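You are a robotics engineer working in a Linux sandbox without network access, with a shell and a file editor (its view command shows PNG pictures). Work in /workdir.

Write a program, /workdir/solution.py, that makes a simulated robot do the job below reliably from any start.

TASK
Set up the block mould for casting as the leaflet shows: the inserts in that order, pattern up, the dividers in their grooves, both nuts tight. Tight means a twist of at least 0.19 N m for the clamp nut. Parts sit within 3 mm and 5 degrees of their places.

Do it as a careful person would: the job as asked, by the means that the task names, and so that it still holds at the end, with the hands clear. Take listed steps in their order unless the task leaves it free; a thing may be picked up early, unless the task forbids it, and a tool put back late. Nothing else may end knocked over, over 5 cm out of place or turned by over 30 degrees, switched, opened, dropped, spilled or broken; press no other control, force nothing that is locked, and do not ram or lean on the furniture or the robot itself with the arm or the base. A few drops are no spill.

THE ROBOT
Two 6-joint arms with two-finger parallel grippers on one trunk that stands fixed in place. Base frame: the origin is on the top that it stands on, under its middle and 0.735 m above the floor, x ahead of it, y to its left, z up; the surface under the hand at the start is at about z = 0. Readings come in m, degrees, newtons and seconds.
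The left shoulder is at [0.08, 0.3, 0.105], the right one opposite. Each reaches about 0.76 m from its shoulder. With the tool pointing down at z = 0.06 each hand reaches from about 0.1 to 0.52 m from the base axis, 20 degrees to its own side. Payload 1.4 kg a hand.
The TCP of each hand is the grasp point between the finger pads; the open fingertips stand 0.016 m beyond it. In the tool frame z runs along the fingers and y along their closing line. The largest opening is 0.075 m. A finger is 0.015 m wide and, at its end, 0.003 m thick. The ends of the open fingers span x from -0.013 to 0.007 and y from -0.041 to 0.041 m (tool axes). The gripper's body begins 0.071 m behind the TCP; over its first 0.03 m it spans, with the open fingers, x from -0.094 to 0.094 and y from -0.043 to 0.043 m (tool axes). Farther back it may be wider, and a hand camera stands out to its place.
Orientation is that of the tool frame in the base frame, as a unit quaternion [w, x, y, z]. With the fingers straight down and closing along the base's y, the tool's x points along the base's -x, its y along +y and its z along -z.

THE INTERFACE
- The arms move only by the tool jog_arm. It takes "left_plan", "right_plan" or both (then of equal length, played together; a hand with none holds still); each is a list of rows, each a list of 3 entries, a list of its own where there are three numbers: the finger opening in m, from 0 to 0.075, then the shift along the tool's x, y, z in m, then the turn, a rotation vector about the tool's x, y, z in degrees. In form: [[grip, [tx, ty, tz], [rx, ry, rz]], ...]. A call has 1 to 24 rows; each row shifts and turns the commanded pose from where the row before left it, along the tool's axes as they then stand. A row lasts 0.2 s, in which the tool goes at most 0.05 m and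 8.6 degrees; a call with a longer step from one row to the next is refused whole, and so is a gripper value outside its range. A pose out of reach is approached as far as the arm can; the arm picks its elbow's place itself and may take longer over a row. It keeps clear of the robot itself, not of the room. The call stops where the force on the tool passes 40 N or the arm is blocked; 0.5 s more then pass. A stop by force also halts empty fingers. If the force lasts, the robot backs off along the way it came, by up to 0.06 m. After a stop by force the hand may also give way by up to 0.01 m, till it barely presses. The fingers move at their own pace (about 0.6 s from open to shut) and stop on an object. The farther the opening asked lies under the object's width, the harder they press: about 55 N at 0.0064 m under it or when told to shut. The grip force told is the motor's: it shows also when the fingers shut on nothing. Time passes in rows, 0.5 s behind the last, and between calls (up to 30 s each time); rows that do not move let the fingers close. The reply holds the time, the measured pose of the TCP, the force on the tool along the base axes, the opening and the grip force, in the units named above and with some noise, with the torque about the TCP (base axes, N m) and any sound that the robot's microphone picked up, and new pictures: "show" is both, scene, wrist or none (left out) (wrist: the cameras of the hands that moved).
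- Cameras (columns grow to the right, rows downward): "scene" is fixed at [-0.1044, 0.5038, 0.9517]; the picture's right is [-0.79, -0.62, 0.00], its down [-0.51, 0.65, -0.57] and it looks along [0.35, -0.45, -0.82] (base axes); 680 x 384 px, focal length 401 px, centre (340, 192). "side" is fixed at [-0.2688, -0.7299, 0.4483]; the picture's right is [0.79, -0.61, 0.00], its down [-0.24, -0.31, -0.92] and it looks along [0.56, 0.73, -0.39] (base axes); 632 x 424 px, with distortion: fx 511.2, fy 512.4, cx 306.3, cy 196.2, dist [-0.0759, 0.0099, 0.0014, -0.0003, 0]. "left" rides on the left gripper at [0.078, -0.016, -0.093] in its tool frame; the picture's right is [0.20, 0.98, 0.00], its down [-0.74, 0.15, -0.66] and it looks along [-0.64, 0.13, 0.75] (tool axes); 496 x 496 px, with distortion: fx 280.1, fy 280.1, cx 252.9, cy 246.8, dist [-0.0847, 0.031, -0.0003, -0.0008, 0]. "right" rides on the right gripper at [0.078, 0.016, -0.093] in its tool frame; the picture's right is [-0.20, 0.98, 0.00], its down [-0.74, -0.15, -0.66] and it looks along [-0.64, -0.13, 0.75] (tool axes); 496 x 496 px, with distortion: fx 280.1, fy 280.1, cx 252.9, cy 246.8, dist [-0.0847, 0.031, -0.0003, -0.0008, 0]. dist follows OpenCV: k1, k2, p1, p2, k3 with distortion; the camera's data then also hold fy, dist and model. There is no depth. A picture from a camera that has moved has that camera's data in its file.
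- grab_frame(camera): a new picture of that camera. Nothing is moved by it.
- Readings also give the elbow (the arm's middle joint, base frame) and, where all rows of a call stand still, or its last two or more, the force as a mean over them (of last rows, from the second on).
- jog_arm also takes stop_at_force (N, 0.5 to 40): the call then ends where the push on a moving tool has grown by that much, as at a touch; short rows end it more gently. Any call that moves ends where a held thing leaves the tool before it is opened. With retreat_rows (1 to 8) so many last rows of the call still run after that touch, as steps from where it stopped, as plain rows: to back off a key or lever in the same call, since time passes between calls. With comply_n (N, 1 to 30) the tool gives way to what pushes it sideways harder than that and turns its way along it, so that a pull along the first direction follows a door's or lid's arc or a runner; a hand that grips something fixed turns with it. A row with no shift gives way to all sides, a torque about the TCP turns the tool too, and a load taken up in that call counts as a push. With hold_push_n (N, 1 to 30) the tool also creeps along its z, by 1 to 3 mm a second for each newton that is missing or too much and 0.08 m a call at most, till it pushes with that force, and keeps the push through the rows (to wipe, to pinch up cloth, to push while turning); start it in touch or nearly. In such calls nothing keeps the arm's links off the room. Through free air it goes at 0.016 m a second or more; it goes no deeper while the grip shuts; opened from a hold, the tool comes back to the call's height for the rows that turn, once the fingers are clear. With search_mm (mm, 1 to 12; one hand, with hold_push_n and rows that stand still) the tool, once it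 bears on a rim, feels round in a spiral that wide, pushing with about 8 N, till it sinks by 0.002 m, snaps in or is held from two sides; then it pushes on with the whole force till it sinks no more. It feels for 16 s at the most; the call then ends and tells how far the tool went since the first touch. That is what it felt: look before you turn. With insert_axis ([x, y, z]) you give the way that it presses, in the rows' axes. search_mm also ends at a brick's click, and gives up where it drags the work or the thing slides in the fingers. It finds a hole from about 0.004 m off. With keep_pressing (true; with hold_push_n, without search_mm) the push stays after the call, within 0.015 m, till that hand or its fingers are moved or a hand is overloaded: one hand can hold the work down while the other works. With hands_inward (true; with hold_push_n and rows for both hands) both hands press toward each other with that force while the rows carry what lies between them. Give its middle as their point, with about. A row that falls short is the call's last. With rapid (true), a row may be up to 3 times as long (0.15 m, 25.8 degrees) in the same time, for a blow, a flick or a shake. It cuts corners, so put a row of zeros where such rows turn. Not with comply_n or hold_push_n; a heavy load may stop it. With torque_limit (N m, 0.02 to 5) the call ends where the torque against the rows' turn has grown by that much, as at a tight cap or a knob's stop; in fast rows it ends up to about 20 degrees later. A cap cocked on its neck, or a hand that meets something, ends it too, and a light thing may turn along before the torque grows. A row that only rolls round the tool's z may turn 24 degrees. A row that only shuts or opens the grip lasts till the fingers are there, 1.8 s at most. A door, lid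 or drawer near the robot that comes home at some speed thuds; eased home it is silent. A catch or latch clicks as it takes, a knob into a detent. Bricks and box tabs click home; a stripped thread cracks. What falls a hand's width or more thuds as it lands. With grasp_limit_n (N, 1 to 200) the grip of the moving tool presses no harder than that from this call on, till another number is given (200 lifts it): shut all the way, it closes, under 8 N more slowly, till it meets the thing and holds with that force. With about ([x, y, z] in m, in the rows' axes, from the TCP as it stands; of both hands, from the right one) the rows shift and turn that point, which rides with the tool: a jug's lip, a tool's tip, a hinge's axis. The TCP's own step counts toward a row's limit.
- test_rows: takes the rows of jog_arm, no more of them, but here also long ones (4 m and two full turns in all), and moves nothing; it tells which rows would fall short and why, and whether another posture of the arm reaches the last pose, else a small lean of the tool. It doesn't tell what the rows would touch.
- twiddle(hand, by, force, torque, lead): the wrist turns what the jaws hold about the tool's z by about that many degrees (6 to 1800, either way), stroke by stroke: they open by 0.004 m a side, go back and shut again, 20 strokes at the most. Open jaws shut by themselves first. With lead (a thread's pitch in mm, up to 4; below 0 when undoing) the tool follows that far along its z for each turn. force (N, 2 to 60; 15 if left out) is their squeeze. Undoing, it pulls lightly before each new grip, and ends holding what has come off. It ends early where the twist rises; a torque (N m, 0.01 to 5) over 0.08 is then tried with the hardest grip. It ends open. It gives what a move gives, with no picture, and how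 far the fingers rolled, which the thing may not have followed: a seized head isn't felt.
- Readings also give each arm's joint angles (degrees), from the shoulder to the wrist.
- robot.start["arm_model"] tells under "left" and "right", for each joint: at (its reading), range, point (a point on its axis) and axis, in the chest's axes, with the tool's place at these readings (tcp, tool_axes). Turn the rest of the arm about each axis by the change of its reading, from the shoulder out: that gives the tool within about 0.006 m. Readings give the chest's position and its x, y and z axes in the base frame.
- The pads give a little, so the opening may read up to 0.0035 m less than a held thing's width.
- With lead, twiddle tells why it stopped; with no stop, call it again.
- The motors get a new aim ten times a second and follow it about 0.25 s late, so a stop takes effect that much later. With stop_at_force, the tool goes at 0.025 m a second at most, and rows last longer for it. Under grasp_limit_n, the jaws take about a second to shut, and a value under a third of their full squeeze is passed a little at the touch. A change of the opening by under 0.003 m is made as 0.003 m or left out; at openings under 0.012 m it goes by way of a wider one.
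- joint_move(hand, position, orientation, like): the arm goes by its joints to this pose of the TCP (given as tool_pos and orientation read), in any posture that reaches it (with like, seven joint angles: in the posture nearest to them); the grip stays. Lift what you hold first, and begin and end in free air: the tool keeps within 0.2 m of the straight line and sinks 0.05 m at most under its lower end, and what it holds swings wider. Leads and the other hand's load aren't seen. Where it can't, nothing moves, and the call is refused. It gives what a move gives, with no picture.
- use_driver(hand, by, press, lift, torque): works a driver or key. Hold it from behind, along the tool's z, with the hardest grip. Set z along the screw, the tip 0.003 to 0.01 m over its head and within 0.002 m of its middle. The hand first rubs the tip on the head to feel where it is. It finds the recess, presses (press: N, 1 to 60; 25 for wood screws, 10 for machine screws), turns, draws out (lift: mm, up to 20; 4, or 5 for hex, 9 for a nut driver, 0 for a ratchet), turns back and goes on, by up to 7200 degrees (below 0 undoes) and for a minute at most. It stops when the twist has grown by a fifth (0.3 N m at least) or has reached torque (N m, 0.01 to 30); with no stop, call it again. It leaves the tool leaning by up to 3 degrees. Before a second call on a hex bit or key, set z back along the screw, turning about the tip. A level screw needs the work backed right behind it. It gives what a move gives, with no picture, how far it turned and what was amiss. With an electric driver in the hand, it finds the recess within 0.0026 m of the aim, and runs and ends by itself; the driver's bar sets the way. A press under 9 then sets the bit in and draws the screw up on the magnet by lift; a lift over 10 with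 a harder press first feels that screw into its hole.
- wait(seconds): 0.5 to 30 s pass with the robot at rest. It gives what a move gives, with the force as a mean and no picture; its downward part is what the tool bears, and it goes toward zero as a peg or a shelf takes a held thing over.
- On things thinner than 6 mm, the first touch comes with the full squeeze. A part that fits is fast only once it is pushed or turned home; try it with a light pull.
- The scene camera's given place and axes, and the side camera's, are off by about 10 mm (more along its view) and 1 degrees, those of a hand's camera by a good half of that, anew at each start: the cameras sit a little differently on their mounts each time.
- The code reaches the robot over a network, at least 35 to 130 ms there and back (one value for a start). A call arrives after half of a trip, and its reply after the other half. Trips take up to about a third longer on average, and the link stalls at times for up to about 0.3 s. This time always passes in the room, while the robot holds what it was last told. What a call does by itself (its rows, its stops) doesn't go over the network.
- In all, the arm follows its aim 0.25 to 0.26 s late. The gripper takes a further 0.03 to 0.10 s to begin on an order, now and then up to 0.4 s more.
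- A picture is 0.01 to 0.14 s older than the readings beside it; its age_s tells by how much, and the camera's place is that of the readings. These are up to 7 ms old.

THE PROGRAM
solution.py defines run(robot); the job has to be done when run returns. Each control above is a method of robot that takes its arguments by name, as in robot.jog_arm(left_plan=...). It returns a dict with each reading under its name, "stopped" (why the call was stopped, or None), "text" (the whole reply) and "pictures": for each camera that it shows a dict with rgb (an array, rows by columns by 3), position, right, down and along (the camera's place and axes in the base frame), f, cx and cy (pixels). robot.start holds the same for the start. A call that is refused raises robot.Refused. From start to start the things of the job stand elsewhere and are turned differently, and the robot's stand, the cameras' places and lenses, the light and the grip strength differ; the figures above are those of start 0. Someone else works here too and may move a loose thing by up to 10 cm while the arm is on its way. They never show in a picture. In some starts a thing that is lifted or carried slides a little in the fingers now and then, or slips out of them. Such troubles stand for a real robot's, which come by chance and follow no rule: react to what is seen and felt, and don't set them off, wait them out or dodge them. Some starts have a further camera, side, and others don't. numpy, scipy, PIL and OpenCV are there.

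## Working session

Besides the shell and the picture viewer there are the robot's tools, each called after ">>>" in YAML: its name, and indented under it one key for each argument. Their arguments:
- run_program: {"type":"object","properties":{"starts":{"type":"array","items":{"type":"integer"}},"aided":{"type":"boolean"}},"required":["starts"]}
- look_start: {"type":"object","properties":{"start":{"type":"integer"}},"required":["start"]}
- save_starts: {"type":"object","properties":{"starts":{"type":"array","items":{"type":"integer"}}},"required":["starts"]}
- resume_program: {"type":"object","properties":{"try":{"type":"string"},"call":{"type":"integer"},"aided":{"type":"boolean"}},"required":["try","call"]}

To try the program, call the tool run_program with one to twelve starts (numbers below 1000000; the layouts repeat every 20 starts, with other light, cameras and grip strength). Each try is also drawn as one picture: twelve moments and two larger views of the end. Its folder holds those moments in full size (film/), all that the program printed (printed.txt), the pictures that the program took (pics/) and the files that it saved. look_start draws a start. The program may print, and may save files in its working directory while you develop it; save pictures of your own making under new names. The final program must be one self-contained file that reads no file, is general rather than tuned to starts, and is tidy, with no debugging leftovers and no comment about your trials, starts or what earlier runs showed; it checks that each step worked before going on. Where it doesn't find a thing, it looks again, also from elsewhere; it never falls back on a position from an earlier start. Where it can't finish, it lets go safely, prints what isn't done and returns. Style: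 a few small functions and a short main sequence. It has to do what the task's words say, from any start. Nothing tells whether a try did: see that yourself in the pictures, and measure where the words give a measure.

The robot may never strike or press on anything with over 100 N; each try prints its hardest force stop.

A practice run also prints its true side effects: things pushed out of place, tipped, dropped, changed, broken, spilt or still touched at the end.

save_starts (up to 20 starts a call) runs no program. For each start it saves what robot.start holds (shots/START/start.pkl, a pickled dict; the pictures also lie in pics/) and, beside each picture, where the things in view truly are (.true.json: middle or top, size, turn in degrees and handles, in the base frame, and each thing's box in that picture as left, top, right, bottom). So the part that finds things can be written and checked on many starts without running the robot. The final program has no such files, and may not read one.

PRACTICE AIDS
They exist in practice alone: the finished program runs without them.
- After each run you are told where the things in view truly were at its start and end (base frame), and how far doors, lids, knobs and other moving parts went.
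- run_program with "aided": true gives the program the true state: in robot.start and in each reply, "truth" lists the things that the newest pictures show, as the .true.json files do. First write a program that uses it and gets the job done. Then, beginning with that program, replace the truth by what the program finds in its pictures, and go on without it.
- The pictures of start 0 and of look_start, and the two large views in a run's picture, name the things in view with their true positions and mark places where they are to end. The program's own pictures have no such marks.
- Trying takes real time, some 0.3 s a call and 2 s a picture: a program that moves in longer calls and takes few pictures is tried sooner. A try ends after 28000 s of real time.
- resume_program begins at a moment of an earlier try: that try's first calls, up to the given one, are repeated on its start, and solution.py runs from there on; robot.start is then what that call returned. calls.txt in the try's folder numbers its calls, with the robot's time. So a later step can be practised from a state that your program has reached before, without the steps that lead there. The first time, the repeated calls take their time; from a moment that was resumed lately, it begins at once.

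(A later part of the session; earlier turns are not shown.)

```bash
cd /workdir; wc -l src/*; cat src/i_nut.py src/e_arm.py
```

```text
   84 src/a_core.py
   96 src/b_shapes.py
   34 src/c_links.py
  143 src/c_parts.py
  207 src/d_view.py
  182 src/e_arm.py
  150 src/f_cell.py
  193 src/f_search.py
   96 src/g_plan.py
  238 src/h_act.py
   75 src/i_nut.py
  117 src/z_main.py
 1615 total


# ---------------------------------------------------------------- tightening a nut

FIRM_TWIST, AMPLE_TWIST = 0.3, 0.48  # N m as read: the 0.19 that is asked for, the friction of the joints and a margin
NUT_OPENING = 38 * MM


def best_sweep(cell, nut, goal):
    """The arm and the longest row of hand poses, clockwise about the stud, that it reaches with room to spare."""
    sweeps, obstacles = [], cell.obstacles(nut)
    for arm, pitch in itertools.product(cell.arms, (0, 7, 14, 21, 28, 35)):
        yaws = yaw_of(goal[:2, 3] - arm.stand) + np.arange(88, -89, -8)
        hands = place_of(goal) @ grasps(yaws, [11.5], pitches=[pitch], point=PADS)[0]
        good = (strain(arm, hands, 25 * MM) < 1) & [gap(arm.body(NUT_OPENING), hand, obstacles) > MM for hand in hands]
        runs, count = ndimage.label(good)
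        sweeps += [((runs == run).sum() - pitch / 5, arm, hands[runs == run]) for run in range(1, count + 1)]
    if not sweeps:
        raise Trouble("the nut is out of reach")
    return max(sweeps, key=lambda sweep: sweep[0])[1:]


def grip_nut(cell, arm, nut, goal, hand, squeeze):
    """Shuts the fingers on a nut on its stud; returns how high the nut stands above its seat."""
    nut.pose, _ = measure(cell.look(arm), NUT, nut.pose, spread(0.3, 0.3, 0.5, 0.1, 0.1, 0.1), cell.hiders(nut))
    lift = shift(z=np.clip((inv(goal) @ nut.pose)[2, 3], 0, THREAD_BEGINS))
    nut.pose = lift @ goal
    if arm.miss(lift @ hand, TIPS) > 5 * MM:
        arm.glide(lift @ hand)
    arm.settle(lift @ hand, TIPS, 2.6 * MM, 2)
    arm.set_grip(0.0, grasp_limit_n=squeeze)
    if abs(arm.opening - NUT.width) > 4.5 * MM:
        raise Trouble("the nut is not in the fingers")
    return lift


def wrench(arm, goal, sweep):
    """Turns the gripped nut in small steps till the twist is ample. Returns the twist that it kept up."""
    start, twists = arm.pose, []
    for angle in range(2, min(41, 8 * len(sweep) - 7), 2):
        arm.follow([arm.reach(goal @ turn("z", -angle) @ inv(goal) @ start) + arm.lag] * 2)
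        twists.append(arm.reply[arm.side + "_moment"][2])
        if twists[-1] > AMPLE_TWIST:
            break
    DEV.log("   wrench", np.array(twists))  #dev
    return min(sorted(twists)[-3:]) if twists[-1] <= AMPLE_TWIST else twists[-1]


def tighten(cell, nut, goal):
    """Runs a nut down its thread stroke by stroke, and pulls it tight. The fingers may slip before the twist is ample."""
    arm, sweep = best_sweep(cell, nut, goal)
    DEV.log("SWEEP", arm.side, len(sweep), "pitch %.0f" % (180 - tilt_of(sweep[0])))  #dev
    arm.grip, snug, twists = NUT_OPENING, False, []
    travel(cell, arm, arm.reach(shift(z=25 * MM) @ sweep[0]))
    for _ in range(14 + 500 // len(sweep)):
        lift = grip_nut(cell, arm, nut, goal, sweep[0], 200 if snug else 25)
        hands = lift @ sweep
        if snug:
            twists.append(wrench(arm, goal, sweep))
            snug = twists[-1] > FIRM_TWIST / 2
        elif lift[2, 3] > 3 * MM:
            snug = not arm.glide(*hands[2::2], step=30 * MM, torque_limit=0.2, rapid=True)
        else:
            snug = not arm.glide(*hands[1:], step=20 * MM, torque_limit=0.2)
        DEV.log("  stroke h %.1f" % (lift[2, 3] * 1e3), snug, "%.1f" % (arm.opening * 1e3), arm.reply["time_s"], DEV.true(nut))  #dev
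        arm.relax()
        arm.set_grip(NUT_OPENING)
        if twists and twists[-1] > AMPLE_TWIST or len(twists) > 2 and min(twists[-3:]) > FIRM_TWIST:
            arm.glide(shift(z=30 * MM) @ arm.pose)
            if lift[2, 3] < 3.5 * MM:
                return
            raise Trouble("the nut jams above the bar")
        reached = norm(to_step(inv(arm.pose) @ hands)[:, 3:], axis=1).argmin()
        arm.glide(*hands[:reached + 1:2][::-1], step=30 * MM, rapid=True)
    raise Trouble("the nut did not come tight")


# ---------------------------------------------------------------- an arm

WIDE_OPEN = 0.075
LOWEST = np.array([-140, -85, 30, -86, -85, -115])
HIGHEST = np.array([140, 115, 170, 86, 85, 115])
FRICTION = np.array([0.25, 0.7, 0.6, 0.6, 0.4, 0.45])
TREMBLE = np.repeat([1.9, -1.7, 1.5, -1.3, 1.1, -0.9, 0.7, -0.5, 0], 2)[:-1, None] * FRICTION * [1, 1, -1, 1, 1, 1]
SWAY_ROWS = np.array([8, 8, 8, 7, 7, 5.4])
CALIBRATION_SPREAD = np.r_[5.0, [3.0] * 5, spread(0.3, 0.3, 0.3, 0.3, 0.3, 0.3), 30 * MM, 30 * MM, 5 * MM]


def camera_of(picture):
    pose = shift(*picture["position"])
    pose[:3, :3] = Rotation.from_matrix(np.c_[picture["right"], picture["down"], picture["along"]]).as_matrix()
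    return pose


class Arm:
    """Moves one arm, and learns from its camera how far the readings lie from the truth."""

    def __init__(self, robot, side):
        self.robot, self.side = robot, side
        self.outward = 1 if side == "left" else -1
        self.foot = np.add(robot.start["arm_model"][side]["point"][0], robot.start["chest position"])[:2]
        self.errors, self.sightings, self.fix, self.swayed, self.mount_known = np.zeros(15), [], np.eye(4), 0, False
        self.grip, self.command, self.lag, self.grey = WIDE_OPEN, None, np.zeros(6), np.array([0.03, -0.06])
        self.note(robot.start)
        self.plain_mount = inv(self.reading) @ camera_of(robot.start["pictures"][side])

    def note(self, reply):
        self.reply, self.opening = reply, reply[self.side + "_width"]
        self.reading = shift(*reply[self.side + "_tool_pos"])
        self.reading[:3, :3] = Rotation.from_quat(np.roll(reply[self.side + "_orientation"], -1)).as_matrix()
        angles = np.delete(reply[self.side + "_joint angles"], 2) - [0, 0, 0, 0, 90, 0]
        angles *= [-self.outward, 1, 1, 1, -self.outward, -self.outward]
        finer = joints_for(self.reading, self.foot)
        self.joints = finer if np.abs(finer - angles).max() < 1 else angles

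    def model(self, joints, errors):
        """The true pose of the hand, given the errors of the joints (6), the camera's mount (6) and the foot (3)."""
        return shift(*errors[12:]) @ link_poses(joints + errors[:6], self.foot)[-1]

    def mount_for(self, errors):
        return FINGERTIP @ from_step(errors[6:12]) @ inv(FINGERTIP) @ self.plain_mount

    def pose_at(self, joints):
        return self.fix @ self.model(joints, self.errors)

    @property
    def pose(self):
        return self.pose_at(self.joints)

    @property
    def stand(self):
        """Where the arm's foot is, as measured against the mould."""
        return self.foot + self.errors[12:14]

    def solve(self, poses):
        """The readings at which the hand truly stands at the poses."""
        return joints_for(inv(self.fix @ shift(*self.errors[12:])) @ poses, self.foot) - self.errors[:6]

    def reach(self, poses):
        joints = self.solve(poses)
        if (self.margin(joints) < -3).any():
            raise Trouble("a pose is out of reach")
        return joints

    def body(self, opening):
        return (hand_shape(opening) + WRIST + CAMERA_BODY.at(self.plain_mount)).bare()

    def margin(self, joints):
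        """Degrees to the nearest joint limit; negative out of reach."""
        return np.nan_to_num(np.minimum(joints - LOWEST, HIGHEST - joints).min(-1), nan=-99.0)

    def learn(self, camera):
        """Takes in where the camera truly is now."""
        self.sightings.append((self.joints, camera))
        joints, cameras = map(np.array, zip(*self.sightings[-40:] + self.sightings[:8]))

        def misses(scaled):
            errors = scaled * CALIBRATION_SPREAD
            apart = to_step(self.mount_for(errors) @ inv(cameras) @ self.model(joints, errors))
            return np.r_[(apart / spread(1.5, 1.5, 1.5, 0.4, 0.4, 0.4)).ravel(), scaled]

        self.errors = least_squares(misses, self.errors / CALIBRATION_SPREAD, loss="soft_l1", f_scale=2).x * CALIBRATION_SPREAD
        self.fix = camera @ inv(self.model(self.joints, self.errors) @ self.mount_for(self.errors))

    def find_mount(self):
        """Tells from the fingers' outline where the camera sits on the hand."""
        view = self.picture()
        fingers, view.hand = Shape(edges=view.hand.edges), Shape()
        match = Match(view, fingers, self.pose @ FINGERTIP, spread(4, 4, 4, 0.6, 0.6, 0.6))
        DEV.log("mount", self.side, match.share, match.step * match.spread * U)  #dev
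        if match.share > 0.85:
            self.plain_mount = inv(match.motion @ self.pose) @ view.camera
        return match.share > 0.85

    def picture(self):
        picture = self.robot.grab_frame(camera=self.side)["pictures"][self.side]
        view = View(picture, self.pose @ self.mount_for(self.errors), hand_shape(self.opening).at(self.pose), self.grey)
        DEV.view(self, view, picture)  #dev
        return view

    def anchor(self):
        """Makes the command known again, after the start or a stop."""
        x, y, z, w = Rotation.from_matrix(self.reading[:3, :3]).as_quat()
        self.command = self.joints
        with contextlib.suppress(self.robot.Refused):
            self.note(self.robot.joint_move(hand=self.side, position=self.reading[:3, 3].tolist(), orientation=[w, x, y, z],
                                            like=self.reply[self.side + "_joint angles"]))

    def plan(self, path):
        """The rows from each entry of a path of joints to the next, as a call takes them."""
        poses = link_poses(np.array(path), self.foot)[-1]
        steps = to_step(inv(poses[:-1]) @ poses[1:])
        return {self.side + "_plan": [[float(self.grip), step[:3].tolist(), step[3:].tolist()] for step in steps]}

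    def gets_to(self, pose, margin):
        """Asks the robot whether the hand stays clear of its body at a pose that is nearer to it by a margin."""
        inward = min(np.r_[self.stand - pose[:2, 3], 0], np.r_[-pose[:2, 3], 0], key=norm)
        if norm(inward) > 0.25:
            return True
        goal = self.solve(shift(*inward / norm(inward) * margin) @ pose)
        path = np.linspace(self.joints if self.command is None else self.command, goal, 9)
        return self.margin(goal) > 0 and "no clear posture" not in self.robot.test_rows(**self.plan(path))["text"]

    def follow(self, path, **options):
        """Commands the joints through a path, a row for each entry or more. True if nothing stopped it."""
        if self.command is None:
            self.anchor()
        points = [self.command]
        for joints in path:
            step = to_step(inv(link_poses(points[-1], self.foot)[-1]) @ link_poses(joints, self.foot)[-1])
            count = max(norm(step[:3]) / 0.035, norm(step[3:]) / 8.2, np.abs(joints - points[-1]).max() / 11)
            points += list(np.linspace(points[-1], joints, int(count / (2.5 if "rapid" in options else 1)) + 2)[1:])
        for first in range(0, len(points) - 1, 24):
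            self.note(self.robot.jog_arm(**self.plan(points[first:first + 25]), **options))
            DEV.jog(self, points[first + 1:first + 25], options)  #dev
            if self.reply["stopped"] or "out of reach" in self.reply["text"]:
                self.command = None
                return False
        self.command = points[-1]
        return True

    def set_grip(self, opening, **options):
        self.grip = opening
        self.follow([self.joints if self.command is None else self.command], **options)

    def glide(self, *poses, step=10 * MM, **options):
        """Goes straight from pose to pose, leading each joint by its friction."""
        legs = [self.reach(between(start, end, step)) for start, end in zip((self.pose,) + poses, poses)]
        led = [leg[1:] + 0.8 * FRICTION * np.clip((leg[-1] - leg[0]) / 0.3, -1, 1) for leg in legs]
        return self.follow(np.concatenate(led) + self.lag, **options)

    def shimmy(self, poses, pivot, sway, step):
        """Goes from pose to pose while swaying about a pivot, so that a held part finds its way in."""
        way = np.concatenate([between(start, end, step)[1:] for start, end in zip(poses, poses[1:])])
        waves = np.sin(2 * np.pi * ((self.swayed + np.arange(len(way)))[:, None] / SWAY_ROWS + [0.25, 0, 0, 0, 0, 0]))
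        path = self.reach(pivot @ from_step(waves * sway) @ inv(pivot) @ way)
        lead = 0.8 * FRICTION * np.clip(np.diff(path, axis=0, prepend=[self.joints]) / 0.08, -1, 1)
        self.swayed += len(way)
        return self.follow(path + lead + self.lag)

    def relax(self):
        """Stops pressing on what the hand touches."""
        self.follow([self.joints + self.lag])

    def miss(self, pose, points, upright=1.0):
        """How far points fixed to the hand lie from where they would with the hand at the pose."""
        return norm((carry(pose, points) - carry(self.pose, points)) * [1, 1, upright], axis=1).max()

    def settle(self, pose, points, tolerance, tries=3, upright=1.0):
        """Brings the hand to a near pose with a dying tremble, which takes the friction out of the joints."""
        for _ in range(tries):
            if self.miss(pose, points, upright) < tolerance:
                break
            goal = self.reach(pose)
            self.follow(goal + self.lag + TREMBLE)
            self.lag = np.clip(self.lag + 0.4 * (goal - self.joints), -3, 3)
            DEV.log("   settle", round(self.miss(pose, points, upright) * 1e3, 2), to_step(inv(place_of(pose)) @ self.pose @ inv(pose) @ place_of(pose)) * U, "lag", self.lag)  #dev
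```

```bash
cd /workdir; cat src/f_cell.py src/f_search.py src/z_main.py
```

```text
# ---------------------------------------------------------------- the workplace

class Part:
    def __init__(self, kind, pose, fit=0.0):
        self.kind, self.pose, self.fit, self.placed = kind, pose, fit, False

    @property
    def shape(self):
        return self.kind.shape.at(self.pose)

    @property
    def middle(self):
        return (self.pose @ self.kind.middle)[:3, 3]


class Cell:
    """The two arms and all that is known of the things before them."""

    def __init__(self, robot):
        self.arms = [Arm(robot, side) for side in ("left", "right")]
        self.plate = self.board = self.working = self.hold = self.attempt = None
        self.parts, self.failures, self.phantoms = [], [], []
        DEV.cell = self  #dev

    def spare(self, kind):
        return [part for part in self.parts if part.kind is kind and not part.placed]

    def missing(self, kind):
        return kind.count - sum(part.kind is kind for part in self.parts)

    def mould(self):
        return sum((part.shape for part in self.parts if part.placed), PLATE.at(self.plate))

    def fixture(self):
        """What the cameras take their bearings from. Once work on the plate begins, it may shift on the board."""
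        board = (SLAB + FITTINGS).at(self.board)
        return self.mould() + (board.bare() if any(part.placed for part in self.parts) else board)

    def loose(self, without=None):
        return sum((part.shape.bare() for part in self.parts if part is not without and not part.placed), Shape())

    def hiders(self, without=None):
        return self.fixture().bare() + self.loose(without)

    def furniture(self):
        """The table, the robot's mast and feet, and the space behind the board where the leaflet stands."""
        mast = np.mean([arm.stand - arm.foot for arm in self.arms], 0)
        shape = box((-300, 1000), (-900, 1100), (-50, 0), 500).bare() + drum(*mast / MM, (0, 300), 50).bare()
        for arm in self.arms:
            shape += drum(*arm.stand / MM, (0, 120), 36).bare()
        if self.plate is not None:
            corners = [(x, y, z) for x, z in ((222, -21), (345, 260), (500, 260), (500, -21)) for y in (-310, 230)]
            shape += solid(corners, 100).at(self.board)
        return shape

    def obstacles(self, without=None):
        known = Shape() if self.plate is None else self.hiders(without)
        return self.furniture() + known

    def look(self, arm):
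        """A picture; where it shows the mould well, the arm learns from it."""
        view = arm.picture()
        if self.plate is None or look_up(view.inside, view.pixels(carry(self.plate, PLATE.dots))).mean() < 0.3:
            return view
        for doubt in [spread(3, 3, 3, 1, 1, 1), spread(8, 8, 8, 2.5, 2.5, 2.5)][len(arm.sightings) < 3:]:
            match = Match(view, self.fixture(), arm.pose, doubt, self.loose())
            DEV.match(view, "fixture", match, self.fixture().at(match.motion), self.loose())  #dev
            if match.share > 0.5 and match.count > 80 and match.doubt[:3].max() < 1.5 * MM:
                view.move(inv(match.motion))
                arm.learn(view.camera)
                view.located = True
                break
        return view


def gap(shape, poses, obstacles):
    """The least distance between a shape at any of the poses and the obstacles."""
    least = 1.0
    reach = norm(shape.dots, axis=1).max() + 0.03
    for pose in np.reshape(poses, (-1, 4, 4)):
        near = obstacles.near(pose[:3, 3], reach)
        least = min(least, near.distance(carry(pose, shape.dots)).min(), shape.distance(carry(inv(pose), near.dots)).min(initial=1))
    return least


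# ---------------------------------------------------------------- travelling

def raised(arm, joints, body, height):
    """The joints for the hand lifted till all of it is above a height; it leans back where it has to."""
    pose = arm.pose_at(joints)
    swing = place_of(pose) @ turn("z", joints[0])
    leaned = swing @ turn("y", -np.arange(0, 45, 3)) @ inv(swing) @ pose
    rise = np.maximum(height - carry(leaned, body.dots)[..., 2].min(1), 0)
    options = arm.solve(shift(z=rise) @ leaned)
    return next((option for option in options if arm.margin(option) > 0), joints)


def travel(cell, arm, goal, held=None):
    """Moves to the joints, over the things on the board where the direct way is not clear."""
    if cell.working not in (None, arm):
        park(cell, cell.working)
    cell.working, body = arm, arm.body(max(arm.grip, arm.opening))
    if held:
        body += held.shape.bare().at(inv(arm.pose))
    obstacles, ways = cell.obstacles(held), []
    for height, drawn_in in ((-1, 0), (0.075, 0), (0.1, 0), (0.13, 0), (0.13, 25), (0.2, 25)):
        ends = [raised(arm, joints, body, height) for joints in (arm.joints, goal)]
        middle = np.clip(np.mean(ends, 0) + np.multiply(drawn_in, [0, -1, 0.6, 0, 0, 0]), LOWEST, HIGHEST)
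        count = int(np.abs(ends[1] - ends[0]).max() / 5) + 2
        path = np.r_[np.linspace(ends[0], middle, count), np.linspace(middle, ends[1], count)[1:]]
        ways.append((gap(body, arm.pose_at(path), obstacles), ends, middle))
        if ways[-1][0] > 14 * MM:
            break
    clearance, ends, middle = max(ways, key=lambda way: way[0])
    DEV.log("  travel", arm.side, len(ways), "clear %.0f" % (clearance * 1e3), goal)  #dev
    carried = inv(arm.pose) @ held.pose if held else None
    done = clearance > 2 * MM
    done = done and (np.allclose(ends[0], arm.joints, atol=0.1) or arm.glide(arm.pose_at(ends[0]), step=20 * MM))
    done = done and arm.follow([middle + arm.lag, ends[1] + arm.lag])
    done = done and (np.allclose(ends[1], goal, atol=0.1) or arm.glide(arm.pose_at(goal), step=15 * MM))
    if held:
        held.pose = arm.pose @ carried
    if not done:
        raise Trouble("the way is not clear")


def around(arm, swing, reach, height, yaw, pitch):
    """A hand pose by its bearing (outward is positive) and distance from the arm's foot."""
    return shift(*arm.stand) @ turn("z", swing * arm.outward) @ shift(reach, 0, height) @ hand_down(yaw * arm.outward, pitch)


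def park(cell, arm):
    arm.fix = np.eye(4)
    travel(cell, arm, arm.solve(around(arm, 50, 0.25, 0.2, 0, 15)))
    cell.working = None


def viewpoints(cell, arm, point, distance, yaws=(0, 30, -30, 60, -60, 90, -90)):
    """Reachable joints, the best first, from which the camera has a point in the free half of its picture."""
    bearing = yaw_of(point[:2] - arm.stand)
    body, obstacles = arm.body(WIDE_OPEN), cell.obstacles()
    for pitch, ahead in ((5, 22), (15, 22), (25, 25), (35, 28)):
        for yaw in yaws:
            hand = hand_down(bearing + yaw, pitch)
            eye = point - distance * (hand @ turn("y", -ahead))[:3, 2]
            pose = shift(*eye) @ hand @ inv(place_of(arm.plain_mount))
            if arm.margin(arm.solve(pose)) > 0 and gap(body, pose, obstacles) > 20 * MM:
                yield arm.solve(pose)


# ---------------------------------------------------------------- finding the mould and the loose parts

SURVEY = ([(swing, 0.34, 0.22, 0, 22) for swing in (-45, 0, 45)]
          + [(swing, 0.24, 0.16, -75, 10) for swing in (100, 60, 20, -20, -55)])
OTHER_VIEWS = ([(swing, 0.3, 0.15, 0, 10) for swing in (70, 25, -20, -60)]
               + [(swing, 0.26, 0.15, 80, 10) for swing in (-85, -50, -10, 30, 70)])
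FLOORS = np.r_[PLATE_TOP + np.array([48, 40, 14, 0]) * MM, BOARD_TOP, 0.0]


def patches(mask):
    """The pixels of each connected patch, the largest first."""
    count, labels = cv2.connectedComponents(cv2.morphologyEx(np.uint8(mask), cv2.MORPH_OPEN, np.ones((3, 3))))
    return sorted((np.argwhere(labels == label)[:, ::-1] for label in range(1, count)), key=len, reverse=True)


def plate_in(view, mould):
    """The pose of the mould's base plate, found by its orange strip, or None."""
    matches = []
    for pixels in patches(cv2.morphologyEx(view.tint(BROWN), cv2.MORPH_CLOSE, np.ones((5, 5))) * view.free)[:5]:
        middle, sides, yaw = cv2.minAreaRect(np.float32(view.points_at(pixels, PLATE_TOP)[:, :2]))
        if not (0.17 < max(sides) < 0.35 and min(sides) < 0.11 and norm(middle - view.eye[:2]) < 0.5):
            continue
        for side in np.array([0, 180]) + 90 * (sides[0] > sides[1]):
            guess = shift(*middle, PLATE_TOP) @ turn("z", yaw + side) @ shift(74 * MM - min(sides) / 2)
            for doubt in (spread(8, 8, 20, 3, 3, 3), spread(4, 4, 8, 1.5, 1.5, 1.5)):
                match = Match(view, mould.at(guess), place_of(guess) @ inv(place_of(view.camera)) @ view.camera, doubt)
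                guess = match.motion @ guess
            DEV.match(view, "plate", match, mould.at(guess), Shape())  #dev
            matches.append((match.share * min(1, match.count / 200), guess))
    fit, pose = max(matches, key=lambda entry: entry[0], default=(0, None))
    return pose if fit > 0.65 else None


def go_and_look(cell, arm, joints):
    """A picture from a posture, or None where the arm cannot get there."""
    try:
        if arm.margin(joints) < 0:
            return None
        arm.grip, arm.fix = WIDE_OPEN, np.eye(4)
        travel(cell, arm, joints)
    except Trouble:
        return None
    arm.mount_known = arm.mount_known or arm.find_mount()
    return cell.look(arm)


def views_of(cell, arm, point, ways):
    """For each distance and choice of yaws, the joints for the best view of a point."""
    for distance, yaws in ways:
        yield from itertools.islice(viewpoints(cell, arm, np.asarray(point), distance, yaws), 1)


def sight_plate(cell, arm):
    """Looks over the table till a picture shows the base plate."""
    aims, mould = ([], PLATE) if cell.plate is None else ([cell.plate[:3, 3]], cell.mould().at(inv(cell.plate)))
    aims += [(x, y * arm.outward, 0) for x in (0.33, 0.45, 0.22) for y in (0.08, -0.08, 0.24)]
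    for aim in aims:
        for joints in views_of(cell, arm, aim, [(0.33, (0, 20, -20)), (0.3, (40, -40))]):
            view = go_and_look(cell, arm, joints)
            seen = view and (cell.plate if view.located else plate_in(view, mould))
            if seen is not None:
                return view, seen
    raise Trouble("the mould base was not found")


def nearest_arm(cell, point):
    """The arm to look at a point with; the one at work is favoured."""
    return min(cell.arms, key=lambda arm: norm(point[:2] - arm.stand) - 0.15 * (arm is cell.working))


def level(pose):
    return shift(*pose[:2, 3], PLATE_TOP) @ turn("z", yaw_of(pose[:, 0]))


def find_mould_again(cell):
    """Follows the mould if it has been moved."""
    motion = level(sight_plate(cell, nearest_arm(cell, cell.plate[:3, 3]))[1]) @ inv(cell.plate)
    DEV.log("MOULD", to_step(inv(cell.plate) @ motion @ cell.plate) * U)  #dev
    cell.plate = motion @ cell.plate
    for part in cell.parts:
        part.pose = motion @ part.pose if part.placed else part.pose


def take_bearings(cell, arm):
    """Looks at the base plate from several sides to learn the arm's errors and the colour of grey."""
    view, seen = sight_plate(cell, arm)
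    if cell.plate is None:
        cell.board = cell.plate = level(seen)
    arm.sightings = []
    arm.learn(cell.plate @ inv(seen) @ view.camera)
    bare = carry(seen, np.array([(55, y, 0) for y in range(-110, 111, 10)]) * MM)
    arm.grey = arm.grey + np.clip(np.median(look_up(view.chroma, view.pixels(bare)), 0), -0.08, 0.08)
    ways = [(0.26, (0, 20, -20)), (0.24, (55, 35, 20)), (0.19, (0, 20, -20)), (0.24, (-55, -35, -20))]
    for joints in views_of(cell, arm, cell.plate[:3, 3], ways):
        go_and_look(cell, arm, joints)
    DEV.log("BEARINGS", arm.side, len(arm.sightings), arm.mount_known, arm.errors[:6], arm.errors[12:] * 1e3, arm.grey)  #dev


def guesses(view, kind, tint, middle):
    """For each way the part can lie and each quarter turn, the pose that best fills a patch of its colour."""
    random = np.random.default_rng(0)
    soft = np.where(view.free, cv2.GaussianBlur(tint, None, 1.5), np.float32(0.45))
    dots = kind.shape.dots[random.permutation(len(kind.shape.dots))[:60]]
    found = []
    for rest, quarter in itertools.product(kind.rests, QUARTERS):
        best = np.array([[*middle[:2], quarter]])
        for width in (1, 0.4, 0.15):
            tries = np.resize(best, (400, 3)) + width * random.uniform(-1, 1, (400, 3)) * [kind.length / 3, kind.length / 3, 45]
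            poses = shift(*tries.T[:2], middle[2]) @ turn("z", tries[:, 2]) @ rest
            score = look_up(soft, view.pixels(carry(poses, dots))).mean(1)
            best = tries[np.argsort(-score)[:5]]
        found.append((score.max(), poses[score.argmax()]))
    top = max(score for score, _ in found)
    return [pose for score, pose in found if score > max(0.4, top - 0.15)]


def by_colour(cell, view, kind):
    """The loose parts of a kind that a picture shows, as (pose, fit)."""
    tint, hiders, size = view.tint(kind.colours) * view.free, cell.fixture().bare(), np.sort(np.ptp(kind.shape.dots, axis=0))
    tint[view.covered_by(carry(cell.plate, STRIP.dots), 3)] = 0
    for _ in range(6):
        for pixels in patches(tint)[:1]:
            spots = view.points_at(pixels.mean(0), FLOORS[:, None] + kind.middle[2, 3]) - kind.middle[2, 3] * UP
            spot, fits = next(iter(spots[hiders.distance(spots - MM * UP) < 0]), spots[-1]), []
            distance, before_leaflet = norm(spot - view.eye), (inv(cell.board) @ shift(*spot))[0, 3] < 0.24
            if len(pixels) * (distance / view.focal) ** 2 > 0.2 * size[0] * size[2] and distance < 0.5 and before_leaflet:
                tilt = 1.5 if kind.length > 0.1 else 9
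                fits = [measure(view, kind, pose, spread(3, 3, 3, tilt, tilt, tilt + 1), hiders)
                        for pose in guesses(view, kind, tint, spot)]
            pose, fit = max(fits, key=lambda entry: entry[1], default=(None, 0))
            if fit > 0.45:
                tint[view.covered_by(carry(pose, kind.shape.dots), 3)] = 0
                yield pose, fit
            else:
                tint[tuple(pixels.T[::-1])] = 0


def in_rack(cell, view, kind):
    """The dividers that a picture shows in the slots of the rack, as (pose, fit)."""
    slots = cell.board @ shift(RACK_X * MM, np.multiply(RACK_Y, MM), -12 * MM)
    for index, slot in enumerate(slots):
        if norm(slot[:3, 3] - view.eye) < 0.45 and look_up(view.free, view.pixels(carry(slot, kind.shape.dots))).mean() > 0.9:
            others = sum((kind.shape.bare().at(other) for other in np.delete(slots, index, 0)), cell.fixture().bare())
            pose, fit = measure(view, kind, slot, spread(5, 5, 2, 1, 1, 1.5), others)
            if fit > 0.6:
                yield pose, fit


def take_in(cell, view, kind):
    """Adds what a picture shows to the known parts; of two sightings of one part the better stays."""
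    for pose, fit in (by_colour if kind.colours else in_rack)(cell, view, kind):
        seen = Part(kind, pose, fit - 0.5 * norm(pose[:3, 3] - view.eye))
        fit -= 0.06 * sum(norm(seen.middle - middle) < 25 * MM for other, middle in cell.phantoms if other == kind.name)
        if fit < (0.72 if cell.mould().distance(seen.middle) < 10 * MM else 0.45):
            continue
        same = [part for part in cell.parts if part.kind is kind and part.shape.distance(seen.middle) < 14 * MM]
        DEV.log("  seen v%d" % view.n, kind.name, "%.2f %.2f" % (fit, seen.fit), "tilt %.0f" % tilt_of(pose), len(same), DEV.true(seen))  #dev
        if all(not part.placed and part.fit < seen.fit for part in same):
            cell.parts = [part for part in cell.parts if part not in same] + [seen]
    for part in sorted(cell.spare(kind), key=lambda part: part.fit)[:max(0, -cell.missing(kind))]:
        cell.parts.remove(part)


def survey(cell, arm, kinds, stops):
    for joints in stops:
        view = go_and_look(cell, arm, joints)
        for kind in kinds if view else ():
            take_in(cell, view, kind)


def search(cell, kind, near=None):
    """Looks for the missing parts of a kind: round a point first, then everywhere."""
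    arms, stops = cell.arms, []
    if near is not None:
        arm, ways = nearest_arm(cell, near), [(0.26, (0, 25, -25)), (0.26, (60, 40, 80)), (0.26, (-60, -40, -80))]
        arms, stops = sorted(arms, key=lambda other: other is not arm), [(arm, joints) for joints in views_of(cell, arm, near, ways)]
    for arm in arms:
        postures = [arm.solve(around(arm, *stop)) for stop in SURVEY + OTHER_VIEWS]
        if near is not None:
            postures.sort(key=lambda joints: norm(carry(arm.pose_at(joints), np.array([[-0.02, 0, 0.17]])) - near))
        stops += [(arm, joints) for joints in postures]
    for arm, joints in stops:
        if cell.missing(kind):
            survey(cell, arm, [kind], [joints])
    if not cell.spare(kind):
        raise Trouble("no %s was found" % kind.name)


def find_again(cell, part):
    cell.parts = [other for other in cell.parts if other is not part]
    search(cell, part.kind, part.middle)


# ---------------------------------------------------------------- the job

STEPS = ([(kind, shift(0, y * MM, -4 * MM)) for kind, y in zip(INSERTS, POCKETS_Y)]
         + [(RAIL, turn("z", side) @ shift(POST_X * MM)) for side in (0, 180)]
         + [(DIVIDER, shift(0, y * MM)) for y in GROOVES_Y]
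         + [(kind, shift(x * MM, 0, z * MM)) for kind, z in ((BAR, 40), (NUT, 48)) for x in (POST_X, -POST_X)])


def get_ready(cell):
    for arm in cell.arms:
        park(cell, arm)
    for arm in cell.arms:
        take_bearings(cell, arm)
        survey(cell, arm, KINDS, [arm.solve(around(arm, *stop)) for stop in SURVEY])
    for kind in KINDS:
        search(cell, kind)


def free_hand(cell):
    """After trouble: puts back what is still held, opens the fingers and lifts the hand."""
    arm, hold, cell.hold = cell.working, cell.hold, None
    try:
        if hold and hold.firm:
            hold.set_down(hold.origin)
    except Trouble:
        DEV.log("TROUBLE in putting back")  #dev
        pass
    if arm:
        arm.command, arm.lag = None, np.zeros(6)
        arm.set_grip(min(arm.opening + 10 * MM, WIDE_OPEN))
        arm.follow([raised(arm, arm.joints, arm.body(arm.grip), 0.11) + arm.lag])


def bring(cell, part, goal):
    """One attempt to seat a part or, where no grasp allows that, to move it to a better place."""
    part.pose = grounded(cell, part)
    _, arm, grasp, target = direct_move(cell, part, goal)
    direct = arm is not None
    if not direct:
        _, arm, grasp, target = detour(cell, part, goal)
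    DEV.log("PLAN", part.kind.name, direct, arm and arm.side, arm and to_step(grasp) * U, arm and to_step(target) * U)  #dev
    if arm is None:
        raise Trouble("the %s cannot be reached" % part.kind.name)
    cell.attempt = arm.side, part.pose @ grasp
    hold = pick(cell, arm, part, grasp)
    if hold and direct:
        seat(hold, goal, target)
        confirm(cell, arm, part, target)
    elif hold:
        hold.set_down(target)
        find_again(cell, part)


def install(cell, kind, places):
    """Brings a part of a kind to the first of the places, and returns it."""
    for _ in range(12):
        goals = cell.plate @ np.array(places)
        part = choose(cell, kind, goals)
        cell.attempt, middle = None, part.middle
        try:
            bring(cell, part, goals[0])
        except Trouble as trouble:
            DEV.log("TROUBLE", trouble, DEV.true(part))  #dev
            cell.failures += [cell.attempt] if cell.attempt else []
            cell.phantoms.append((kind.name, middle))
            free_hand(cell)
            find_mould_again(cell)
            find_again(cell, part)
        if part.placed:
            return part
    raise Trouble("the %s could not be placed" % kind.name)


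def fasten(cell, nut, place):
    """Tightens a nut. False if it has come off its stud."""
    for _ in range(3):
        nut.placed = False
        try:
            tighten(cell, nut, cell.plate @ place)
            nut.placed = True
            return True
        except Trouble as trouble:
            DEV.log("TROUBLE", trouble, DEV.true(nut))  #dev
            free_hand(cell)
        if measure(cell.look(cell.working), NUT, nut.pose, spread(1, 1, 3, 1, 1, 1), cell.hiders(nut))[1] < 0.3:
            find_again(cell, nut)
            return False
    raise Trouble("the nut could not be tightened")


def work(cell, steps):
    """Does the steps, and strikes each from the list when it is done."""
    for _ in range(len(steps) + 4):
        kind, place = steps[0]
        part = install(cell, kind, [place for other, place in steps if other is kind])
        if kind is not NUT or fasten(cell, part, place):
            steps.pop(0)
        DEV.save(cell, "%d %s" % (len(STEPS) - len(steps), kind.name))  #dev
        if not steps:
            return
    raise Trouble("the nut does not stay on its stud")


def run(robot):
    cell, steps = Cell(robot), list(STEPS)
    try:
        get_ready(cell)
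        DEV.ready(cell)  #dev
        work(cell, steps)
        print("The mould is set up.")
    except (Trouble, robot.Refused) as trouble:
        print("Stopped: %s. Not done: %s." % (trouble, ", ".join(kind.name for kind, _ in steps)))
        free_hand(cell)
    if cell.working:
        park(cell, cell.working)
```

```bash
cd /workdir; cat src/g_plan.py src/h_act.py
```

```text
# ---------------------------------------------------------------- choosing a grasp

ROOM_TO_GRASP, ROOM_TO_RELEASE = 18 * MM, 2.5 * MM
DETOUR, SAME_GRASP = 12, spread(25, 25, 25, 20, 20, 20)
BULGES = np.array([(x, y, z) for x, z in ((-94, -60), (100, -100)) for y in (-40, 40)]) * MM


def grounded(cell, part):
    """The measured pose of a part, raised out of the table and the board where it has sunk in."""
    poses = shift(z=np.arange(16) * MM) @ part.pose
    depths = (cell.furniture() + SLAB.at(cell.board)).distance(carry(poses, part.kind.shape.dots)).min(1)
    return poses[np.argmax(depths > -MM)]


def strain(arm, poses, lift):
    """How hard hand poses, and the way straight up from them, are on the arm; infinite out of reach."""
    margin = np.minimum(arm.margin(arm.solve(poses)), arm.margin(arm.solve(shift(z=lift) @ poses)))
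    off_the_floor = carry(poses, BULGES)[..., 2].min(-1) > 4 * MM
    return np.where((margin > 3) & off_the_floor, 6 / np.maximum(margin, 3), np.inf)


def crowding(arm, pose, opening, obstacles, least=0.3 * MM):
    """How near the hand comes to things at a pose and on the way down to it; infinite where it would touch."""
    room = gap(arm.body(opening), shift(z=np.array([0, 12, 30]) * MM) @ pose, obstacles)
    return np.inf if room < least else 3 * max(0.0, 1 - room / (7 * MM)) + 2 * max(0.0, -room / MM)


def taking(cell, kind, poses, wanted=True):
    """The cost of grasping a part at poses, by arm and grasp; infinite for those that are not wanted."""
    wanted = np.broadcast_to(wanted, (len(cell.arms), len(kind.grasps)))
    costs = np.full(poses.shape[:-2] + wanted.shape, np.inf)
    for a, arm in enumerate(cell.arms):
        costs[..., a, wanted[a]] = strain(arm, poses[..., None, :, :] @ kind.grasps[wanted[a]], 40 * MM)
    return costs


def seating(cell, kind, goal):
    """The cost of holding a part at its goal, by twin of the goal, arm and grasp."""
    hands, awkward = goal @ kind.twins[:, None] @ kind.grasps, np.where(kind.awkward < TOO_AWKWARD, kind.awkward, np.inf)
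    return np.stack([strain(arm, hands, kind.sink + 14 * MM) + awkward for arm in cell.arms], -2)


def mishaps(cell, arm, hand):
    """What it costs that a hand pose is close to the robot's body, or like one that failed before."""
    failed = sum(side == arm.side and norm(to_step(inv(other) @ hand) / SAME_GRASP) < 1 for side, other in cell.failures)
    return 4 * failed + (0 if arm.gets_to(hand, 6 * MM) else 4 if arm.gets_to(hand, -3 * MM) else np.inf)


def best_move(cell, part, costs, targets, least=0.3 * MM):
    """Of the cheapest carries (by target, arm and grasp), the one that also leaves the hand most room."""
    kind, best = part.kind, (np.inf, None, None, None)
    at_start, at_end, picks, tries = cell.obstacles(), cell.obstacles(part), {}, 0
    for t, a, g in zip(*np.unravel_index(np.argsort(costs, axis=None), costs.shape)):
        if costs[t, a, g] + 0.7 >= best[0] or tries > 400:
            break
        arm, grasp = cell.arms[a], kind.grasps[g]
        if (a, g) not in picks:
            picks[a, g] = crowding(arm, part.pose @ grasp, kind.width + ROOM_TO_GRASP, at_start, least)
            picks[a, g] += mishaps(cell, arm, part.pose @ grasp) if costs[t, a, g] + picks[a, g] < best[0] else 0
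        cost = costs[t, a, g] + picks[a, g]
        if cost < best[0]:
            cost, tries = cost + crowding(arm, targets[t] @ grasp, kind.width + ROOM_TO_RELEASE, at_end), tries + 1
        if cost < best[0] and arm.gets_to(targets[t] @ grasp, 6 * MM):
            best = cost, arm, grasp, targets[t]
    return best


def direct_move(cell, part, goal):
    return best_move(cell, part, taking(cell, part.kind, part.pose) + seating(cell, part.kind, goal), goal @ part.kind.twins)


def detour(cell, part, goal):
    """The best carry to a free place on the board from which the goal can be reached. A nut rights itself there."""
    kind, taken = part.kind, cell.loose(part) + PLATE.at(cell.plate) + FITTINGS.at(cell.board)
    first, last, costs, targets = taking(cell, kind, part.pose), seating(cell, kind, goal).min(0), [], []
    for x, y, yaw in itertools.product(range(-120, 161, 40), range(-360, 361, 60), range(0, 360, 30)):
        spot = cell.board @ shift(x * MM, y * MM, -12 * MM) @ turn("z", yaw)
        footprint = carry(spot, carry(kind.rests[0], kind.shape.dots[::3]) * [1, 1, 0])
        on_board = SLAB.distance(carry(inv(cell.board), footprint) - 4 * MM * UP).max() < 0
        if on_board and taken.distance(footprint + 4 * MM * UP).min() > 22 * MM:
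            onward = (taking(cell, kind, spot @ kind.rests[0], last < np.inf) + last).min()
            for lean in (0, 22, -22, 90) if kind is NUT and tilt_of(part.pose) > 30 else (0,):
                targets.append(spot @ kind.leaning(lean))
                there = taking(cell, kind, targets[-1], first < np.inf)
                costs.append(first + there + kind.awkward / 2 + onward + DETOUR * (lean == 90))
    return best_move(cell, part, np.reshape(costs, (-1,) + first.shape), targets, least=-3 * MM)


def choose(cell, kind, goals):
    """The part for the first of the goals, such that the others fit the other goals."""
    parts = cell.spare(kind)
    costs = [[min(DETOUR, (taking(cell, kind, part.pose) + seating(cell, kind, goal)).min()) for part in parts]
             for goal in goals[:len(parts)]]
    return parts[linear_sum_assignment(costs)[1][0]]


# ---------------------------------------------------------------- a part in the hand

THREAD_BEGINS = 6.5 * MM
TIPS = np.array([[0, -0.02, 0.016], [0, 0.02, 0.016]])


class Hold:
    """A part between the fingers. The pads leave it free only to slide along them and to pivot."""

    def __init__(self, cell, arm, part, grasp):
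        self.cell, self.arm, self.part, self.origin = cell, arm, part, part.pose
        self.grasp = grasp @ FINGERTIP @ turn("x", np.degrees(np.arcsin(grasp[2, 1]))) @ inv(FINGERTIP)
        self.expected = self.in_hand = self.squared(inv(arm.pose) @ part.pose)

    def squared(self, in_hand):
        return from_step(to_step(in_hand @ self.grasp) * [1, 0, 1, 0, 1, 0]) @ inv(self.grasp)

    @property
    def pose(self):
        self.part.pose = self.arm.pose @ self.in_hand
        return self.part.pose

    def hand_for(self, poses):
        return poses @ inv(self.in_hand)

    @property
    def firm(self):
        return self.arm.grip == 0 and -4.5 * MM < self.arm.opening - self.part.kind.width < 2 * MM

    def check(self, moved=True):
        if not self.firm:
            raise Trouble("the %s is not in the fingers" % self.part.kind.name)
        if not moved:
            raise Trouble("the arm was stopped")

    def glance(self, touched=False):
        """Measures where the part is, in the hand and against the mould."""
        arm, kind, squash = self.arm, self.part.kind, np.eye(4)
        self.part.pose, view = self.pose, self.cell.look(arm)
        if kind in INSERTS:
            closing = self.in_hand[1, :3]
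            squash[:3, :3] += ((arm.opening + 0.7 * MM) / kind.width - 1) * np.outer(closing, closing)
        fits = []
        for slide, pivot in ((1.2, 4 if touched else 1.2), (5, 7)):
            pose, fit = measure(view, kind, arm.pose @ self.expected @ squash, spread(slide, 0.25, slide * 0.7, 0.3, pivot, 0.3),
                                self.cell.hiders(self.part), arm.pose @ PADS)
            fits.append((fit, inv(arm.pose) @ pose @ inv(squash)))
        slid = fits[1][0] > fits[0][0] + 0.08
        self.fit, self.in_hand = fits[1] if slid else fits[0]
        if slid or touched:
            self.expected = self.squared(self.in_hand)
        self.pose  #dev
        DEV.log("   held fit %.2f %.2f" % (fits[0][0], fits[1][0]), "v%d" % view.n, int(view.located), to_step(self.in_hand @ self.grasp) * U, DEV.true(self.part))  #dev
        return view

    def carry_to(self, pose):
        self.part.pose = self.pose
        travel(self.cell, self.arm, self.arm.reach(self.hand_for(pose)), self.part)
        self.check()

    def align(self, pose, tolerance):
        """Brings the part, by eye, to a pose in free air."""
        dots = self.part.kind.shape.dots
        for _ in range(4):
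            if not self.glance().located and not self.glance().located:
                raise Trouble("the mould is not where it was")
            points, hand = carry(self.in_hand, dots[dots[:, 2] < MM]), self.hand_for(pose)
            miss = self.arm.miss(hand, points, 0.3)
            DEV.log("  off", to_step(inv(pose) @ self.pose) * U, miss * 1e3)  #dev
            if miss < 1.3 * tolerance:
                break
            if miss > 3 * MM:
                self.arm.glide(hand)
            self.arm.settle(hand, points, tolerance, 2, 0.3)
            self.check()

    def height(self, target):
        return (inv(target) @ self.pose)[2, 3]

    def work_down(self, target, sway, until=0.0):
        """Sways the part down toward the target in short pushes. False where it is stuck above it."""
        stuck = 0
        while stuck < 4:
            before = self.height(target)
            push = (6 + 3 * stuck) * MM
            ends = shift(z=np.array([before, before - push])) @ self.hand_for(target)
            self.check(self.arm.shimmy(ends, shift(z=before) @ target, sway * (1 + 0.4 * stuck), push / 7.5))
            after = self.height(target)
            DEV.log("   down", stuck, to_step(inv(target) @ self.pose) * U, self.arm.reply[self.arm.side + "_contact_force"])  #dev
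            stuck = stuck + 1 if before - after < 2 * MM else 0
            if after < until - 4 * MM or stuck and after < until + 4 * MM:
                return True
        return False

    def let_go(self):
        arm = self.arm
        arm.relax()
        self.part.pose = self.pose
        arm.set_grip(min(self.part.kind.width + 12 * MM, 54 * MM))
        arm.glide(shift(z=35 * MM) @ arm.pose)

    def set_down(self, target):
        self.carry_to(shift(z=25 * MM) @ target)
        self.work_down(target, spread(0, 1 if self.part.kind is DIVIDER else 0, 0, 0, 0, 0), until=-2 * MM)
        self.let_go()


def inspect(cell, arm, part):
    """Measures a part from above. False if it lies quite otherwise than was thought."""
    kind, view, hiders = part.kind, cell.look(arm), cell.hiders(part)
    tilt = 0.7 if kind.length > 0.055 else 5
    pose, fit = max((measure(view, kind, part.pose, spread(slide, slide, 2.5, tilt, tilt, 2.5), hiders) for slide in (3, 8)),
                    key=lambda entry: entry[1])
    rivals = [entry for entry in (by_colour(cell, view, kind) if kind.colours else ())
              if norm((entry[0] @ kind.middle)[:3, 3] - part.middle) < 25 * MM]
    if kind is RAIL:
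        rivals.append(measure(view, kind, pose @ kind.middle @ HALF_TURN @ inv(kind.middle), spread(1, 3, 1, 1, 1, 1), hiders))
    rival, rival_fit = max(rivals, key=lambda entry: entry[1], default=(None, 0))
    DEV.log("  inspect v%d fit %.2f" % (view.n, fit), np.array([entry[1] for entry in rivals]), to_step(inv(part.pose) @ pose) * U)  #dev
    if max(fit, rival_fit) < 0.5:
        raise Trouble("the %s is not where it was" % kind.name)
    same = fit > rival_fit - 0.06
    part.pose = pose if same else rival
    return same


def pick(cell, arm, part, grasp):
    """Takes a part and lifts it. None if a close look calls for another grasp."""
    kind = part.kind

    def above(clearance):
        hand = part.pose @ grasp
        return shift(z=part.shape.dots[:, 2].max() + clearance - (hand @ FINGERTIP)[2, 3]) @ hand

    arm.grip, arm.fix = kind.width + ROOM_TO_GRASP, np.eye(4)
    travel(cell, arm, arm.reach(above(26 * MM)))
    if not inspect(cell, arm, part):
        return None
    arm.glide(above(8 * MM))
    view = cell.look(arm)
    tilt = 0.5 if kind.length > 0.055 else 2
    part.pose, fit = measure(view, kind, part.pose, spread(2, 2, 1.5, tilt, tilt, 1), cell.hiders(part))
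    DEV.log("  pick v%d fit %.2f" % (view.n, fit), "tilt %.0f" % tilt_of(part.pose), DEV.true(part))  #dev
    if fit < 0.5:
        raise Trouble("the %s is not where it was" % kind.name)
    target = part.pose @ grasp
    if arm.miss(above(8 * MM), TIPS, 0) > 3 * MM:
        arm.glide(above(8 * MM))
    if arm.glide(target):
        arm.settle(target, TIPS, 1.8 * MM, 2)
    if arm.miss(target, TIPS) > 5 * MM:
        raise Trouble("the fingers met something")
    hold = cell.hold = Hold(cell, arm, part, grasp)
    arm.set_grip(0.0, grasp_limit_n=kind.squeeze)
    DEV.log("  closed %.1f" % (arm.opening * 1e3), arm.reply[arm.side + "_gripper_force"], to_step(hold.in_hand @ grasp) * U)  #dev
    hold.check()
    hold.check(arm.glide(shift(z=25 * MM) @ arm.pose))
    hold.glance()
    return hold


# ---------------------------------------------------------------- seating the parts

def tipped(corner, x, y, z, about_x, about_y):
    """A part tipped about a bottom corner, so that this is lowest, and shifted; all in millimetres and degrees."""
    pivot = shift(*np.multiply(corner, MM))
    return pivot @ shift(x * MM, y * MM, z * MM) @ turn("y", about_y) @ turn("x", -about_x) @ inv(pivot)


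def seat_insert(hold, goal, target):
    """Dips one corner into the pocket, slides it against both walls and lays the insert flat."""
    over, dipped, slid, flat = (goal @ tipped((24.5, 24.5, 0), aside, aside, z, tilt, tilt) @ inv(goal) @ target
                                for aside, z, tilt in ((-2, 9, 3.5), (-2, 0, 3.5), (4, -1, 3.5), (4, -3, 0)))
    hold.align(over, 1.3 * MM)
    hold.check(hold.arm.glide(*hold.hand_for(np.array([dipped, slid, flat])), step=2 * MM))
    hold.glance(touched=True)
    return hold.height(target) < 2.2 * MM


def seat_on_posts(hold, goal, target):
    """Threads a rail or a bar on its stud and posts. A rail is kept outward, clear of the inserts."""
    sink, sway = hold.part.kind.sink, spread(1.3, 1.3, 0, 0, 0, 0.6)
    outward = shift(2 * MM if hold.part.kind is RAIL else 0)
    hold.align(shift(z=sink + 6 * MM) @ target, 1 * MM)
    return hold.work_down(target, sway, until=sink - 12 * MM) and hold.work_down(target @ outward, sway / 2)


def seat_divider(hold, goal, target):
    """Sways the corner next to the camera into its groove, slides it home and tips the other end in."""
    near = goal if (inv(goal) @ hold.hand_for(target))[0, 0] > 0 else goal @ HALF_TURN
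    over, dipped, slid, level, sunk = (near @ tipped((30, 0, 0), x, 0, z, 0, tilt) @ inv(near) @ target
                                       for x, z, tilt in ((-2.5, 46, 7), (-2.5, 33, 7), (3, 33, 7), (3, 32, 0), (2, 27, 0)))
    hold.align(over, 1 * MM)
    corner, arm = near @ shift(30 * MM, 0, 40 * MM), hold.arm
    hold.check(arm.shimmy(hold.hand_for(np.array([over, dipped])), corner, spread(0, 2.5, 0, 0, 0, 0), 0.55 * MM))
    hold.check(arm.shimmy(hold.hand_for(np.array([dipped, slid, level, sunk])), corner, spread(0, 1, 0, 0, 0, 1.5), 0.8 * MM))
    hold.glance(touched=True)
    DEV.log("  sunk", DEV.true(hold.part, target))  #dev
    return hold.height(target) < 36 * MM and hold.work_down(target, spread(0.5, 1, 0, 0, 0.5, 0.5))


def seat_nut(hold, goal, target):
    """Slips the nut over the end of its stud, as far as the thread begins."""
    hold.align(shift(z=NUT.sink + 4 * MM) @ target, 0.8 * MM)
    hold.work_down(target, spread(0.8, 0.8, 0, 0, 0, 0), until=THREAD_BEGINS)
    hold.glance(touched=True)
    return hold.height(target) < THREAD_BEGINS + 3 * MM


def seat(hold, goal, target):
    kind = hold.part.kind
    method = {RAIL: seat_on_posts, BAR: seat_on_posts, DIVIDER: seat_divider, NUT: seat_nut}.get(kind, seat_insert)
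    over = shift(z=kind.sink + 13 * MM) @ target
    hold.carry_to(over)
    for _ in range(6):
        if method(hold, goal, target):
            return hold.let_go()
        DEV.log("RETRY", kind.name, DEV.true(hold.part, target))  #dev
        hold.check(hold.arm.glide(hold.hand_for(over), step=5 * MM))
        hold.glance(touched=True)
    raise Trouble("the %s does not go in" % kind.name)


def confirm(cell, arm, part, target):
    """Looks whether a part that was let go sits in its place."""
    kind, view, hiders = part.kind, cell.look(arm), cell.hiders(part)
    target = shift(z=THREAD_BEGINS) @ target if kind is NUT else target
    level, level_fit = measure(view, kind, target, spread(0.6, 0.6, 0.3, 0.05, 0.05, 0.4), hiders)
    part.pose, fit = measure(view, kind, target, spread(1, 1, 2 + kind.sink / MM / 8, 2, 2, 1), hiders)
    proud = carry(inv(target) @ part.pose, kind.shape.dots)[:, 2] - kind.shape.dots[:, 2]
    DEV.log("RESULT", kind.name, "v%d %.2f %.2f proud %.1f" % (view.n, level_fit, fit, proud.max() * 1e3), to_step(inv(target) @ part.pose) * U, DEV.true(part, target))  #dev
    if max(fit, level_fit) < 0.35:
        raise Trouble("the %s is not in its place" % kind.name)
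    part.placed = proud.max() < (1.6 if kind in INSERTS else 7) * MM or level_fit > fit - 0.02
    if part.placed:
        part.pose = level if kind in (RAIL, BAR) else target
```

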